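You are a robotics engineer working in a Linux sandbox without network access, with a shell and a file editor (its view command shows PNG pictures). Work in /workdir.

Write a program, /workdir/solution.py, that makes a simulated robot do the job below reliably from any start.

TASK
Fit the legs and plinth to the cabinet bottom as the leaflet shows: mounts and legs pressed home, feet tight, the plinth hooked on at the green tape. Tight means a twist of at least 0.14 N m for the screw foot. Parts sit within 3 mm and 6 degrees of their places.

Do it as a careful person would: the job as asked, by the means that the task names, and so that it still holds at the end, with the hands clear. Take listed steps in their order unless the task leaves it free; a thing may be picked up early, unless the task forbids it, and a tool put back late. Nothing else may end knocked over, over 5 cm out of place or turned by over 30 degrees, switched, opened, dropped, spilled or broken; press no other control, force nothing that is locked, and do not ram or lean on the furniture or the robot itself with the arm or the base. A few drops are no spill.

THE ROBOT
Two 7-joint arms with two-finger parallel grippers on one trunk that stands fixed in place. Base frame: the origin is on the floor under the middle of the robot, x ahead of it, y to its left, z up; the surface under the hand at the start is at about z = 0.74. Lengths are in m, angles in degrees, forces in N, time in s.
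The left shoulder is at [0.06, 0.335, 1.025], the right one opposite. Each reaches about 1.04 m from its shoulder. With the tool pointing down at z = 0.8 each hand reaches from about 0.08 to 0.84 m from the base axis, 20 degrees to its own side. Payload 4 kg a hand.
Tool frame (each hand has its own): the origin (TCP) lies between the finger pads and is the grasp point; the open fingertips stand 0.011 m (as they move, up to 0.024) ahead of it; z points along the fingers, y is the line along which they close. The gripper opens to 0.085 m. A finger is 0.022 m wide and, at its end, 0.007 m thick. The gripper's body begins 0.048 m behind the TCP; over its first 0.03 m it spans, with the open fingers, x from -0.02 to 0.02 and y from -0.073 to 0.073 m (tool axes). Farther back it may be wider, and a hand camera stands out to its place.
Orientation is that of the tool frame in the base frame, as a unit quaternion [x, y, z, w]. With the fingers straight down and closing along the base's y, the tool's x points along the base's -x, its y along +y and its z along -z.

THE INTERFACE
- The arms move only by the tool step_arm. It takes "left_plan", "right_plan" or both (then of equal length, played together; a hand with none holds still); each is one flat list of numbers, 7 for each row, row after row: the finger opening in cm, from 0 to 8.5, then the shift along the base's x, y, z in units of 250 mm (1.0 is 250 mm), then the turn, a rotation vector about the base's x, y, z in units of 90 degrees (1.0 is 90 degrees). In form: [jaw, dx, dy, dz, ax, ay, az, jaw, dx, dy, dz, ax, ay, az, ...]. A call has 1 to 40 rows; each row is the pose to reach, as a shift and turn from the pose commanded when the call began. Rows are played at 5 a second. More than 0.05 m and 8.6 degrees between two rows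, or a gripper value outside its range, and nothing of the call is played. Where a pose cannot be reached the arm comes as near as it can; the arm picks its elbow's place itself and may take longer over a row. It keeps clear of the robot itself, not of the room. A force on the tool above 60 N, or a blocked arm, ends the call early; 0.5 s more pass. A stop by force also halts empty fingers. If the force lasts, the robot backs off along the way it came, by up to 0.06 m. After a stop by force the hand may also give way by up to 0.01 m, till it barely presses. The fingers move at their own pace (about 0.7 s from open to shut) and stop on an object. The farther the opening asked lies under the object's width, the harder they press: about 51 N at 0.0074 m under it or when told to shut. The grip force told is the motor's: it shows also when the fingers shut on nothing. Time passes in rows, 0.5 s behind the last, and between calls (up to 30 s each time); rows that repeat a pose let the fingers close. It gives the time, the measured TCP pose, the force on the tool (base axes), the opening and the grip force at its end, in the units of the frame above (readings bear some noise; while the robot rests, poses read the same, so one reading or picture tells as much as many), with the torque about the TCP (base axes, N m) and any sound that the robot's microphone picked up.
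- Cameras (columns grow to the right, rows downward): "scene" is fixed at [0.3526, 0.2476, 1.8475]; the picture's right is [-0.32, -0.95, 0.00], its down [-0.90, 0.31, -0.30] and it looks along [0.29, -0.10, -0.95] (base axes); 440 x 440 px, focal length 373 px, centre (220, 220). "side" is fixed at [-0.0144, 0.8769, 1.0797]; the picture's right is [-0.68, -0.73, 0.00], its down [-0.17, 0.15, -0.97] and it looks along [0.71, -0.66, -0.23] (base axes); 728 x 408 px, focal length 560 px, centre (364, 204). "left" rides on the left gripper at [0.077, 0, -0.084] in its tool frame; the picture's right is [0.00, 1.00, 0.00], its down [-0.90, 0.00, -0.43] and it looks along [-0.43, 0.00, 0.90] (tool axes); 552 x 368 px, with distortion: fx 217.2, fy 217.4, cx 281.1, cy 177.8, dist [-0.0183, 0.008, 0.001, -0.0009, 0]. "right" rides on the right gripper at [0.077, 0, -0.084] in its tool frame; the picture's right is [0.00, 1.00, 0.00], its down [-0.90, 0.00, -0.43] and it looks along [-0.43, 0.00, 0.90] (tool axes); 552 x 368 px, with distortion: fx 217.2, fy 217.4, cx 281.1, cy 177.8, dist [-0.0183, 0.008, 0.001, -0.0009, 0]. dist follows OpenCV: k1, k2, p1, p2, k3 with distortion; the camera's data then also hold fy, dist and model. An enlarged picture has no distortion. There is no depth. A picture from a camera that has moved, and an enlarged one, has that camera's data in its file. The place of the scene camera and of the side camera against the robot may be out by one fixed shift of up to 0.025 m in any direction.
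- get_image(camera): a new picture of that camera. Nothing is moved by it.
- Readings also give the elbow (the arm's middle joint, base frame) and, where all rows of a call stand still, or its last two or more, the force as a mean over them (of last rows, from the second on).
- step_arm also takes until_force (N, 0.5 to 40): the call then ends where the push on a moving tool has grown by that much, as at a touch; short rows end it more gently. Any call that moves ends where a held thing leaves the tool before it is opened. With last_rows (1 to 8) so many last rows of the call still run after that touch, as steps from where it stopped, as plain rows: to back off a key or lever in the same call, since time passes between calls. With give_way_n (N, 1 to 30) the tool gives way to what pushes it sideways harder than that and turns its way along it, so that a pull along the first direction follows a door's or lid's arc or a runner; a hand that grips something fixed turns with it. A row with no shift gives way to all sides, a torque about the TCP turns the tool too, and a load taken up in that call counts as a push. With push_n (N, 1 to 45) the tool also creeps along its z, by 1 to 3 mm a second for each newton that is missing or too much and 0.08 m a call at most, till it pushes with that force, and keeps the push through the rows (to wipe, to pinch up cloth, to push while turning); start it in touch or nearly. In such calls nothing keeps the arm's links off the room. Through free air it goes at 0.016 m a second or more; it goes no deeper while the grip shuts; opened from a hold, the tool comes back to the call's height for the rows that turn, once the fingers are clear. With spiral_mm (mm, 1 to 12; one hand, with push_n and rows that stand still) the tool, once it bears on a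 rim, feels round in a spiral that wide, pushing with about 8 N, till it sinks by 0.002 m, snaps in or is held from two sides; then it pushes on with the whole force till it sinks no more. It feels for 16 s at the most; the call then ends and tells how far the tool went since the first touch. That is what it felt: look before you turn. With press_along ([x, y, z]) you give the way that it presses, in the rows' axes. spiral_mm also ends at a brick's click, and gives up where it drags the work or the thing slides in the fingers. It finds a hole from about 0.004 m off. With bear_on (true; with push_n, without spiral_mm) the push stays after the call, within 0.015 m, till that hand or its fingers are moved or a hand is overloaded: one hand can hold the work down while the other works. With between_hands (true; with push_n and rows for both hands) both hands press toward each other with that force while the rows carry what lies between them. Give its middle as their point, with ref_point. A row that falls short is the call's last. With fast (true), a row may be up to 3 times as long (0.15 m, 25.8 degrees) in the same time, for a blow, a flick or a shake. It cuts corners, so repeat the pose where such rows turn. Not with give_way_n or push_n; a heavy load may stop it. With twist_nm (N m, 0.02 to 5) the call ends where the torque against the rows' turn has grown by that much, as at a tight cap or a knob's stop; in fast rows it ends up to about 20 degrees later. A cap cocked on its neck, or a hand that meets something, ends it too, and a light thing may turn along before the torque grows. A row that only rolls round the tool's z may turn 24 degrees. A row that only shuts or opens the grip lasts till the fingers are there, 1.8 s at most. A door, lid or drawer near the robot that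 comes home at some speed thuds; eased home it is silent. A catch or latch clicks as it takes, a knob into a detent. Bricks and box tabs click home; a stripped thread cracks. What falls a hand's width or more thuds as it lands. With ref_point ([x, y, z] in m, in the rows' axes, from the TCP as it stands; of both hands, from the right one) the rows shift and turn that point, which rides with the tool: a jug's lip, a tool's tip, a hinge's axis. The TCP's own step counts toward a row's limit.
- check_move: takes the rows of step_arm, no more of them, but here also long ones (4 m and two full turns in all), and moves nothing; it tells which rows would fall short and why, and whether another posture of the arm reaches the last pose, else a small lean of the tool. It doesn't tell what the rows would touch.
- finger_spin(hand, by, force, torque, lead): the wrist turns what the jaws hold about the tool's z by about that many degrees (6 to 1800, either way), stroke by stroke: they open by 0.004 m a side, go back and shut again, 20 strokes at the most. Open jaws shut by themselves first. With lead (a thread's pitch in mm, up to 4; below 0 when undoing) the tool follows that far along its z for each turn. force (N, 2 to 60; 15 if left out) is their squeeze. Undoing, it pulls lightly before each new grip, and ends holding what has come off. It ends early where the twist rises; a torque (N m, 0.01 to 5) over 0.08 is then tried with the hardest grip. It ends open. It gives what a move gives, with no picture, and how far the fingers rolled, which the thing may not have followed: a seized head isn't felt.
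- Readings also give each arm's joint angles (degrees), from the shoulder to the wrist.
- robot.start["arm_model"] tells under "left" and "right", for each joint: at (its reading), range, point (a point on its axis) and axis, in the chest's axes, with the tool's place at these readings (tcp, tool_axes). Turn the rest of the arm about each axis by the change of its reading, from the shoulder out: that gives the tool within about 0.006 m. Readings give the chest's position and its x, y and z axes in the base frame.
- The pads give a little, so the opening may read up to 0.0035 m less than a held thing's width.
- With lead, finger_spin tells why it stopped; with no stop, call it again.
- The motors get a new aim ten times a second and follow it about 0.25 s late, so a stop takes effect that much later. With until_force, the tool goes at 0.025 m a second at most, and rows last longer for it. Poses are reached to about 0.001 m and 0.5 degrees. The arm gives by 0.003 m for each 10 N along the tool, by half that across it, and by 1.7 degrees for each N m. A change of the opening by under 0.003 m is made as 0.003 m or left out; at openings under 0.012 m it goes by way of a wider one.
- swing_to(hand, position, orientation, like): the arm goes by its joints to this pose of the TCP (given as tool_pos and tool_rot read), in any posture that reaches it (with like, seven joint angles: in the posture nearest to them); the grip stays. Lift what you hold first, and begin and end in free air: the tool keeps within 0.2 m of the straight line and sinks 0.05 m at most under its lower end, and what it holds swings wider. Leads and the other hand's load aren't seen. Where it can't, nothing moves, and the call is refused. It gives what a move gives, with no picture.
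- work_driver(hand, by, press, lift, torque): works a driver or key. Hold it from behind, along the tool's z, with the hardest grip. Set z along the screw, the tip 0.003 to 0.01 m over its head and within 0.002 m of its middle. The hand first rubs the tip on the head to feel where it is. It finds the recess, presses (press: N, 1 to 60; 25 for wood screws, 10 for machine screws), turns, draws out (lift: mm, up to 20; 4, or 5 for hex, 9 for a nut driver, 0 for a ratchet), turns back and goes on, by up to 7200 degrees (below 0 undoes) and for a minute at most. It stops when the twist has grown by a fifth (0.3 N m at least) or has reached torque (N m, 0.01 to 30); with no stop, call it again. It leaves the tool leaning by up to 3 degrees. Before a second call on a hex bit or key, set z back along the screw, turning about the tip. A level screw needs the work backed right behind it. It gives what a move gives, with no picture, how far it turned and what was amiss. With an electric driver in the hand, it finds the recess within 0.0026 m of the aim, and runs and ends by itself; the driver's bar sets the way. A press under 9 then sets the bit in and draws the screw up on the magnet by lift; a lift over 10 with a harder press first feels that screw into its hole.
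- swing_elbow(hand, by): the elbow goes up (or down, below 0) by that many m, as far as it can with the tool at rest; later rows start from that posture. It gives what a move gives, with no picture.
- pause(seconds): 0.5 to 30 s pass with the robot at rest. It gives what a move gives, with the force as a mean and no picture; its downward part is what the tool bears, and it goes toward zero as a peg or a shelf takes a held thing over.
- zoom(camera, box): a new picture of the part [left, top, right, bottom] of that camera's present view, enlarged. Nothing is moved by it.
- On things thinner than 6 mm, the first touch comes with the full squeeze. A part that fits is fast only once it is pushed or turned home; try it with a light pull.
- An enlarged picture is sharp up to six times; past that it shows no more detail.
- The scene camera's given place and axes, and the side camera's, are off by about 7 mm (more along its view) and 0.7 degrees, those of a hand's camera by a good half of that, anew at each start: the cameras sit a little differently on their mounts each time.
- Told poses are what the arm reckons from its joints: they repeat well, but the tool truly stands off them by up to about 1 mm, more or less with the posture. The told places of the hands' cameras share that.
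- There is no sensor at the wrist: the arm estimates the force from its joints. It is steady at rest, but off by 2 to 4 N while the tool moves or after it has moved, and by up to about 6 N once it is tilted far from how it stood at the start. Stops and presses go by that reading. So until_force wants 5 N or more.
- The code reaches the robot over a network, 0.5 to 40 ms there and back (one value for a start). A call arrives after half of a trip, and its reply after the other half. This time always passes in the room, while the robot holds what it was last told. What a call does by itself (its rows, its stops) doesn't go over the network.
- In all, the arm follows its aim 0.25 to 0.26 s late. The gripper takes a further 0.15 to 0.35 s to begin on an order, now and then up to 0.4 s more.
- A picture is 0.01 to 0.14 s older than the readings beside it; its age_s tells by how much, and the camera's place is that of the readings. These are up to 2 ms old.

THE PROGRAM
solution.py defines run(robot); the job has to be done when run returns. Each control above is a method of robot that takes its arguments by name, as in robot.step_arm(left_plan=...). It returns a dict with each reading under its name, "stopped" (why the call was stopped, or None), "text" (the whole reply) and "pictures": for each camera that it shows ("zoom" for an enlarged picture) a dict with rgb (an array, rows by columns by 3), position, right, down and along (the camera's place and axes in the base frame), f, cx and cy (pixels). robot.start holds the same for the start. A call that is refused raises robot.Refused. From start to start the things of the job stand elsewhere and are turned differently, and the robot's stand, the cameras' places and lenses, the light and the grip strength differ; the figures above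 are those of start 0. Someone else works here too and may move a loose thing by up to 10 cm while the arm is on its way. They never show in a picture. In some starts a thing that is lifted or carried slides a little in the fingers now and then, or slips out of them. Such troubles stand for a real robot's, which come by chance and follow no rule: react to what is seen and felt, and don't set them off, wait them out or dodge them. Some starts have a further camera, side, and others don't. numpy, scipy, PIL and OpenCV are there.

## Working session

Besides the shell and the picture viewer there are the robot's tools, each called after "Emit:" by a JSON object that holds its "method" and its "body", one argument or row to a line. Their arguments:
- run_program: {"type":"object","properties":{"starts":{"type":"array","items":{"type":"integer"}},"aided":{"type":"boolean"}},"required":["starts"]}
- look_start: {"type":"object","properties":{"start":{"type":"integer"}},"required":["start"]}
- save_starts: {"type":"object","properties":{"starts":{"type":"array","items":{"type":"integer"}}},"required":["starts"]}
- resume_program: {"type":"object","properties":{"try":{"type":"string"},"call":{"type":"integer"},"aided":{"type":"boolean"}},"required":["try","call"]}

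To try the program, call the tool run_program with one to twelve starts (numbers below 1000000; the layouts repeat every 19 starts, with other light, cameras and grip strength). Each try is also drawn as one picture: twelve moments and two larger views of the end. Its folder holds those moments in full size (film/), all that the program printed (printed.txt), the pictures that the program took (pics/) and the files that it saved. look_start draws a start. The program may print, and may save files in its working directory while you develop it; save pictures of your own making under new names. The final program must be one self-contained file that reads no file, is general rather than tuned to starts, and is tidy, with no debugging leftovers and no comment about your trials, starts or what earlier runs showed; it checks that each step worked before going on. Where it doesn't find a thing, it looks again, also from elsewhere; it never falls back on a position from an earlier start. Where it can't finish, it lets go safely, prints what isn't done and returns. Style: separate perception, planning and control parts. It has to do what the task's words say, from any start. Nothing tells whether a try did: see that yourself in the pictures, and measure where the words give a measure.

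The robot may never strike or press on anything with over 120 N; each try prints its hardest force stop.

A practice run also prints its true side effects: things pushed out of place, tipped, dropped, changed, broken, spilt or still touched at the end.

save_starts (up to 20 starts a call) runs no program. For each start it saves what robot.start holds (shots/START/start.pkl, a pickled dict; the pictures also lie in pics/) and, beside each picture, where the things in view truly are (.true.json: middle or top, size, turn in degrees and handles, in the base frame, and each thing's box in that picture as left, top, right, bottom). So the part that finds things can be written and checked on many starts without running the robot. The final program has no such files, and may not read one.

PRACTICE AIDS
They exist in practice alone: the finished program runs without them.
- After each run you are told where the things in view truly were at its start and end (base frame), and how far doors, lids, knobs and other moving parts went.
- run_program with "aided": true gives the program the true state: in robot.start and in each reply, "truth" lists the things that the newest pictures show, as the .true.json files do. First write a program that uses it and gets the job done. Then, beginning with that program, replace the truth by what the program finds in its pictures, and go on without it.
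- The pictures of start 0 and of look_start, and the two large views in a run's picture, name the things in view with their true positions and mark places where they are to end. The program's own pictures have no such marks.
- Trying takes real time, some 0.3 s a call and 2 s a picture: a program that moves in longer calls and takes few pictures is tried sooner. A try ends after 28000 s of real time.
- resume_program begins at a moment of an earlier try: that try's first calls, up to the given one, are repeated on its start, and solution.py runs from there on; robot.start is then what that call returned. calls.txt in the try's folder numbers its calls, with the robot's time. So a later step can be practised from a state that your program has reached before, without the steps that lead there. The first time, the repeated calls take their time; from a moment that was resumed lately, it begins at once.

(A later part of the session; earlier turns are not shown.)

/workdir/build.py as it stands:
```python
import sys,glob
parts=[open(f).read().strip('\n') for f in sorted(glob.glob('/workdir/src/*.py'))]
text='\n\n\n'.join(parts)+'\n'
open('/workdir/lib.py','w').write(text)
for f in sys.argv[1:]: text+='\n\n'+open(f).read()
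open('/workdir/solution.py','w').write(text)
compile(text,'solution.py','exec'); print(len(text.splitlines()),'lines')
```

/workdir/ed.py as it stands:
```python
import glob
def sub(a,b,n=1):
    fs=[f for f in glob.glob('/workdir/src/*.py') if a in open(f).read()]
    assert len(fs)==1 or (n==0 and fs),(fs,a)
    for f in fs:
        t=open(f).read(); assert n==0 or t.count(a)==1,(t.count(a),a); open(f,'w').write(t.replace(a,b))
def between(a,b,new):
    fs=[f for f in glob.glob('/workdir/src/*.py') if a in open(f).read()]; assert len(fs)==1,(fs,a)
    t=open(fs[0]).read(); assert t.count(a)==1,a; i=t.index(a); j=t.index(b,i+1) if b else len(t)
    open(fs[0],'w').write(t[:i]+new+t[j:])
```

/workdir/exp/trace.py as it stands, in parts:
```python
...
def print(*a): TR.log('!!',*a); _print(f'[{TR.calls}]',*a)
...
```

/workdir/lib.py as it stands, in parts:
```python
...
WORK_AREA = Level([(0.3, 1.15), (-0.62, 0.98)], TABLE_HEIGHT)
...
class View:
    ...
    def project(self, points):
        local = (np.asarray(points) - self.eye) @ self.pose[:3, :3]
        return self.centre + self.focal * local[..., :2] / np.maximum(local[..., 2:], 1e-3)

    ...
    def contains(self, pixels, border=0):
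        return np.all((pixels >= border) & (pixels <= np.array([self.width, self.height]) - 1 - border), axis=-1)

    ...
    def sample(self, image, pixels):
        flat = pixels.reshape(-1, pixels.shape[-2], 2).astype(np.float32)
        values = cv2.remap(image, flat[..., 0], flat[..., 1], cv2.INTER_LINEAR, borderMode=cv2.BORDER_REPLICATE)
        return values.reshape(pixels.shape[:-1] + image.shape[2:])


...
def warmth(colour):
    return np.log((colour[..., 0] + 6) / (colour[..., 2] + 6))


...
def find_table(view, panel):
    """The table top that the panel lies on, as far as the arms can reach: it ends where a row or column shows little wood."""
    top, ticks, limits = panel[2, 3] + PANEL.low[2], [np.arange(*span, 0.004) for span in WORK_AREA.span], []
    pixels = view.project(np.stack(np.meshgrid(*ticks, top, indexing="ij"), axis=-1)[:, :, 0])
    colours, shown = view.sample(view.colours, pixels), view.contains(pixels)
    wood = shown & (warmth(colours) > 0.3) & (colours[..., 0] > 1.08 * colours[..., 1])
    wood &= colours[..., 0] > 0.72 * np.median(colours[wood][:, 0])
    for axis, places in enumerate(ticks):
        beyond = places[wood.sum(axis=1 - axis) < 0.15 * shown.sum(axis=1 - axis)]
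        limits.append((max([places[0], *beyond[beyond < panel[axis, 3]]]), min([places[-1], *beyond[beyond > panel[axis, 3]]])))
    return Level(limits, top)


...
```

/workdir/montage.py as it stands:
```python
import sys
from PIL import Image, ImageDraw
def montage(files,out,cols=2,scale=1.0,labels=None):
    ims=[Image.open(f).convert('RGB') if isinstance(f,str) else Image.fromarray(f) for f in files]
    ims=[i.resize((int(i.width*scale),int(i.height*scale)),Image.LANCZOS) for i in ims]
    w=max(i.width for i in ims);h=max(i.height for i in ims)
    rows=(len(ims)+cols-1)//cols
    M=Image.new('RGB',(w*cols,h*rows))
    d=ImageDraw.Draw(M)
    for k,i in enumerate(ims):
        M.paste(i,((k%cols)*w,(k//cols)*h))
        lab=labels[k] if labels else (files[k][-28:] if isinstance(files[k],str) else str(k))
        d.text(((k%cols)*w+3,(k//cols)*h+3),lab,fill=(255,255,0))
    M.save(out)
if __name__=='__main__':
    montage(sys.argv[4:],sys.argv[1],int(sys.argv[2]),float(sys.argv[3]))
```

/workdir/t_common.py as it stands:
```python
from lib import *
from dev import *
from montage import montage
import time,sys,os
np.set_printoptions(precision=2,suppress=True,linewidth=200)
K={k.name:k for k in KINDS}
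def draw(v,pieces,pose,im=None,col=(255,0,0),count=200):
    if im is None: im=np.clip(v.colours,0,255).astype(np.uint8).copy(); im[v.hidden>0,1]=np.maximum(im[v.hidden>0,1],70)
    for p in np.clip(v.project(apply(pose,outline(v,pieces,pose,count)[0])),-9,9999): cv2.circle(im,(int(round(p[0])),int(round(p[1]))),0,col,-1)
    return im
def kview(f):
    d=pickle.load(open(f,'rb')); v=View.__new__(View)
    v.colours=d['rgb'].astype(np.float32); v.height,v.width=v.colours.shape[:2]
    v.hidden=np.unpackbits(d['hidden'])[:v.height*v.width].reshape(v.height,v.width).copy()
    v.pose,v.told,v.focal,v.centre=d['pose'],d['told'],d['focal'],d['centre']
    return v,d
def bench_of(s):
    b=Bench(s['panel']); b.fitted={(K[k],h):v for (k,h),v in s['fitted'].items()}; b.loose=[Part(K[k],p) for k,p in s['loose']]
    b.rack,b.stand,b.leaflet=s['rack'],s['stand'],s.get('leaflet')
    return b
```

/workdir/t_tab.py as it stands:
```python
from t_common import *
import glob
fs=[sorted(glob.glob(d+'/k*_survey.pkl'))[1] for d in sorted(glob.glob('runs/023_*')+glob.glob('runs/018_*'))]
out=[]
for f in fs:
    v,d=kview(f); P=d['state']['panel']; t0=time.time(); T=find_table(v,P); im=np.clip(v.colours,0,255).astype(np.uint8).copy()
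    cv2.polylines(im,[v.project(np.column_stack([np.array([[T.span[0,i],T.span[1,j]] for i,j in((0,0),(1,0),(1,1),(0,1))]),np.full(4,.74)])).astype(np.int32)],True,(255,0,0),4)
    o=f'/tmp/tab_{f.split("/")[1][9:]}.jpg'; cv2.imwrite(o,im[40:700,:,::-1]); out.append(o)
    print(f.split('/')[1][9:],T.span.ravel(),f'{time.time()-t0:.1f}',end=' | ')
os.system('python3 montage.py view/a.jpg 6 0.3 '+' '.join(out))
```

View /workdir/view/a.jpg

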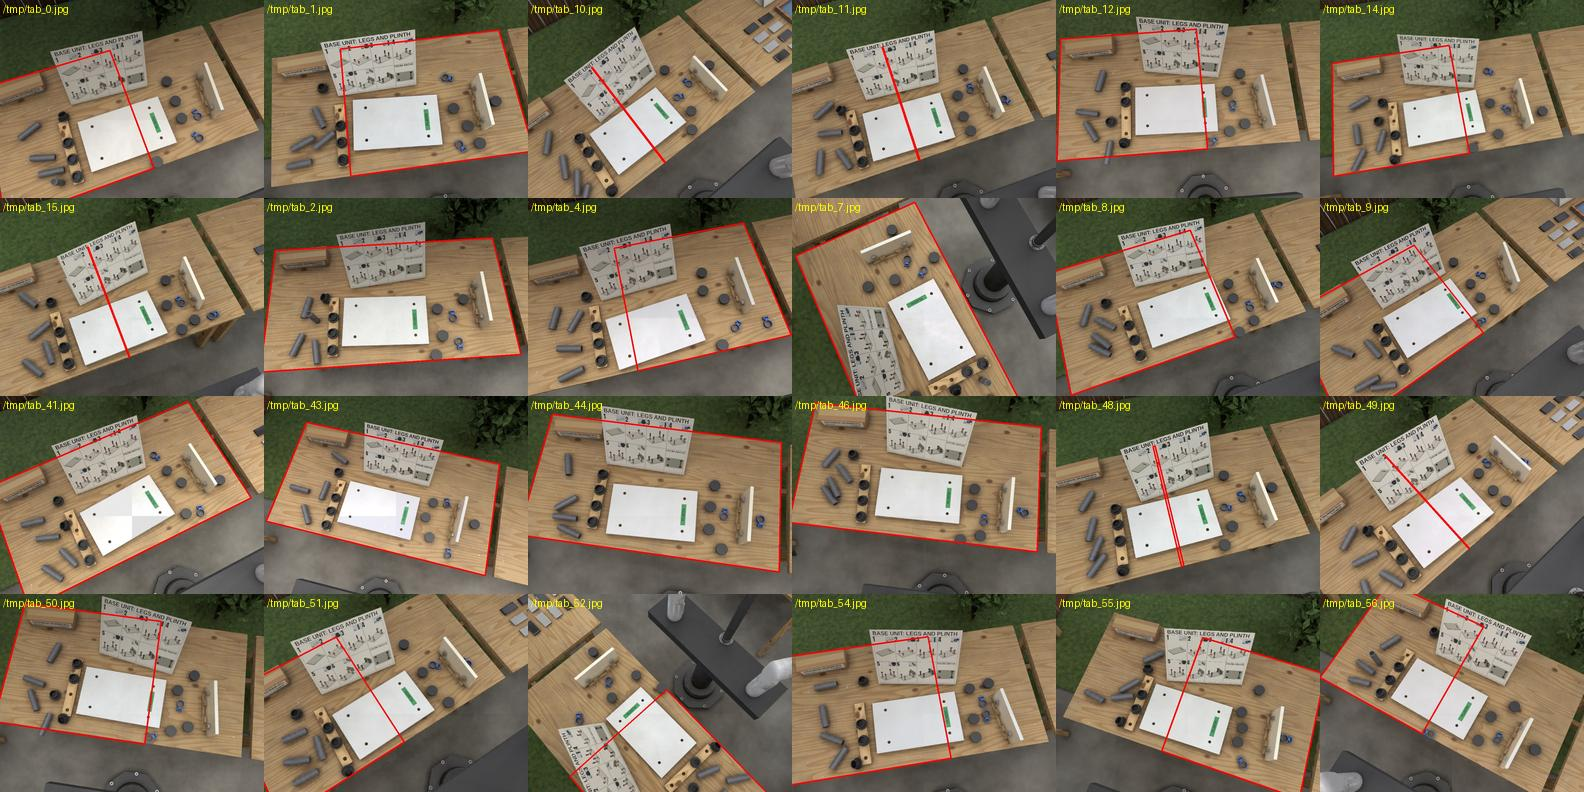

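```bash
cd /workdir && cat > e.py <<'E'
from ed import *
sub('''    wood &= colours[..., 0] > 0.72 * np.median(colours[wood][:, 0])
''','''    red = colours[..., 0] / np.median(colours[wood][:, 0])
    covered = wood & (red > 0.72) | shown & (red > 0.95)
''')
sub("places[wood.sum(axis=1 - axis) < 0.15 * shown","places[covered.sum(axis=1 - axis) < 0.15 * shown")
sub("it ends where a row or column shows little wood.","it ends where a line shows hardly any of it.")
E
python3 e.py; python3 build.py; python3 t_tab.py; cat > /tmp/p.py <<'E'
import sys; sys.path.insert(0,'/workdir')
from t_common import *
import glob,inspect
for d in sorted(glob.glob('runs/023_*')+glob.glob('runs/018_*')):
  o=[]
  for f in sorted(glob.glob(d+'/k*_survey.pkl'))[0::3]:
    view,dd=kview(f); panel=dd['state']['panel']; T=find_table(view,panel); top=T.height; ticks=[np.arange(*span,0.004) for span in WORK_AREA.span]
    pixels = view.project(np.stack(np.meshgrid(*ticks, top, indexing="ij"), axis=-1)[:, :, 0])
    colours, shown = view.sample(view.colours, pixels), view.contains(pixels)
    wood = shown & (warmth(colours) > 0.3) & (colours[..., 0] > 1.08 * colours[..., 1])
    red = colours[..., 0] / np.median(colours[wood][:, 0]); covered = wood & (red > 0.72) | shown & (red > 0.95)
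    sh=covered.sum(0)/np.maximum(shown.sum(0),1); y=ticks[1]; ins=(y>T.span[1,0]+.02)&(y<T.span[1,1]-.02)&(shown.sum(0)>0); gap=(y<=T.span[1,0])&(y>T.span[1,0]-.04)
    o.append(f'{T.span[1,0]:.2f} {T.span[1,1]:.2f} in {sh[ins].min():.2f} gap {sh[gap].min():.2f}')
  print(d[9:],*o,sep=' | ')
E
echo; python3 /tmp/p.py
```

```text
2150 lines
0 [ 0.43  1.15 -0.5   0.8 ] 0.0 | 1 [ 0.43  1.15 -0.35  0.95] 0.0 | 10 [ 0.43  1.15 -0.55  0.75] 0.0 | 11 [ 0.43  1.15 -0.45  0.85] 0.0 | 12 [ 0.43  1.15 -0.5   0.8 ] 0.0 | 14 [ 0.43  1.15 -0.56  0.75] 0.0 | 15 [ 0.43  1.15 -0.55  0.98] 0.0 | 2 [ 0.43  1.15 -0.4   0.9 ] 0.0 | 4 [ 0.43  1.15 -0.5   0.8 ] 0.0 | 7 [ 0.43  1.13 -0.5   0.8 ] 0.0 | 8 [ 0.43  1.15 -0.4   0.9 ] 0.0 | 9 [ 0.43  1.15 -0.5   0.8 ] 0.0 | 41 [ 0.43  1.15 -0.5   0.8 ] 0.0 | 43 [ 0.43  1.15 -0.55  0.75] 0.0 | 44 [ 0.43  1.15 -0.4   0.9 ] 0.0 | 46 [ 0.43  1.15 -0.4   0.9 ] 0.0 | 48 [ 0.43  1.15 -0.55  0.72] 0.0 | 49 [ 0.43  1.15 -0.45  0.85] 0.0 | 50 [ 0.42  1.15 -0.5   0.8 ] 0.0 | 51 [ 0.43  1.15 -0.4   0.9 ] 0.0 | 52 [ 0.43  1.13 -0.55  0.75] 0.0 | 54 [ 0.43  1.15 -0.5   0.98] 0.0 | 55 [ 0.43  1.15 -0.55  0.75] 0.0 | 56 [ 0.43  1.15 -0.5   0.8 ] 0.0 | 
start0 | -0.46 0.84 in 0.48 gap 0.00 | -0.50 0.80 in 0.42 gap 0.00
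start1 | -0.37 0.96 in 0.46 gap 0.00 | -0.35 0.95 in 0.46 gap 0.00
start10 | -0.52 0.80 in 0.33 gap 0.00 | -0.55 0.75 in 0.45 gap 0.00
start11 | -0.43 0.86 in 0.47 gap 0.00 | -0.45 0.85 in 0.38 gap 0.00
start12 | -0.50 0.83 in 0.47 gap 0.00 | -0.50 0.80 in 0.41 gap 0.00
start14 | -0.59 0.72 in 0.45 gap 0.00 | -0.56 0.75 in 0.34 gap 0.00 | -0.56 0.75 in 0.33 gap 0.00 | -0.56 0.75 in 0.33 gap 0.00
start15 | -0.54 0.98 in 0.22 gap 0.00 | -0.55 0.98 in 0.16 gap 0.00
start2 | -0.41 0.90 in 0.47 gap 0.00 | -0.40 0.90 in 0.37 gap 0.00
start4 | -0.51 0.82 in 0.45 gap 0.00 | -0.50 0.80 in 0.37 gap 0.00 | -0.50 0.80 in 0.31 gap 0.00
start7 | -0.50 0.82 in 0.41 gap 0.00 | -0.50 0.80 in 0.40 gap 0.00
start8 | -0.42 0.91 in 0.51 gap 0.00 | -0.40 0.90 in 0.40 gap 0.00 | -0.40 0.90 in 0.40 gap 0.00
start9 | -0.49 0.82 in 0.48 gap 0.00 | -0.50 0.80 in 0.45 gap 0.00
start41 | -0.52 0.81 in 0.51 gap 0.00 | -0.50 0.80 in 0.41 gap 0.00
start43 | -0.54 0.75 in 0.41 gap 0.00 | -0.55 0.75 in 0.23 gap 0.00
start44 | -0.42 0.91 in 0.41 gap 0.00 | -0.40 0.90 in 0.41 gap 0.00
start46 | -0.41 0.90 in 0.52 gap 0.00 | -0.40 0.90 in 0.42 gap 0.00
start48 | -0.54 0.74 in 0.33 gap 0.00 | -0.55 0.72 in 0.43 gap 0.00 | -0.55 0.72 in 0.39 gap 0.00 | -0.55 0.72 in 0.39 gap 0.00
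start49 | -0.46 0.87 in 0.49 gap 0.00 | -0.45 0.85 in 0.47 gap 0.00
start50 | -0.50 0.83 in 0.46 gap 0.00 | -0.50 0.80 in 0.35 gap 0.00
start51 | -0.42 0.91 in 0.48 gap 0.00 | -0.40 0.90 in 0.43 gap 0.00
start52 | -0.55 0.78 in 0.39 gap 0.00 | -0.55 0.75 in 0.38 gap 0.00 | -0.55 0.75 in 0.36 gap 0.00
start54 | -0.50 0.98 in 0.49 gap 0.00 | -0.50 0.98 in 0.44 gap 0.00
start55 | -0.58 0.74 in 0.23 gap 0.00 | -0.55 0.75 in 0.39 gap 0.00
start56 | -0.52 0.79 in 0.48 gap 0.01 | -0.50 0.80 in 0.48 gap 0.01
```

```bash
cd /workdir; ls; wc -l src/*.py
```

```text
build.py
d1.txt
d2.txt
dbg.sh
dev.py
dry.sh
e.py
ed.py
exp
lg.sh
lib.py
lib_old.py
montage.py
pics
runs
shots
sm.sh
solution.py
src
src_v0
start0
t_cal.py
t_clip.py
t_common.py
t_dbg.py
t_dry.py
t_end.py
t_far.py
t_find.py
t_fing.py
t_held.py
t_plan.py
t_refind.py
t_tab.py
view
    25 src/00_head.py
    93 src/10_geometry.py
   193 src/15_parts.py
   154 src/20_camera.py
   134 src/25_outline.py
   317 src/30_finding.py
   115 src/35_bench.py
   108 src/40_kinematics.py
   339 src/45_planner.py
   220 src/60_control.py
   432 src/70_job.py
  2130 total
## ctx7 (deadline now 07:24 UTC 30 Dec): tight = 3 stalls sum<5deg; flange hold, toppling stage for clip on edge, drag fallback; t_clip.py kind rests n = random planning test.
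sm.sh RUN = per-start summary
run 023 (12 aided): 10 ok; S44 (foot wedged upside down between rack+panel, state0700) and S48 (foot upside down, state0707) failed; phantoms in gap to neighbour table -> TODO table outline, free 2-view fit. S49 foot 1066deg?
```

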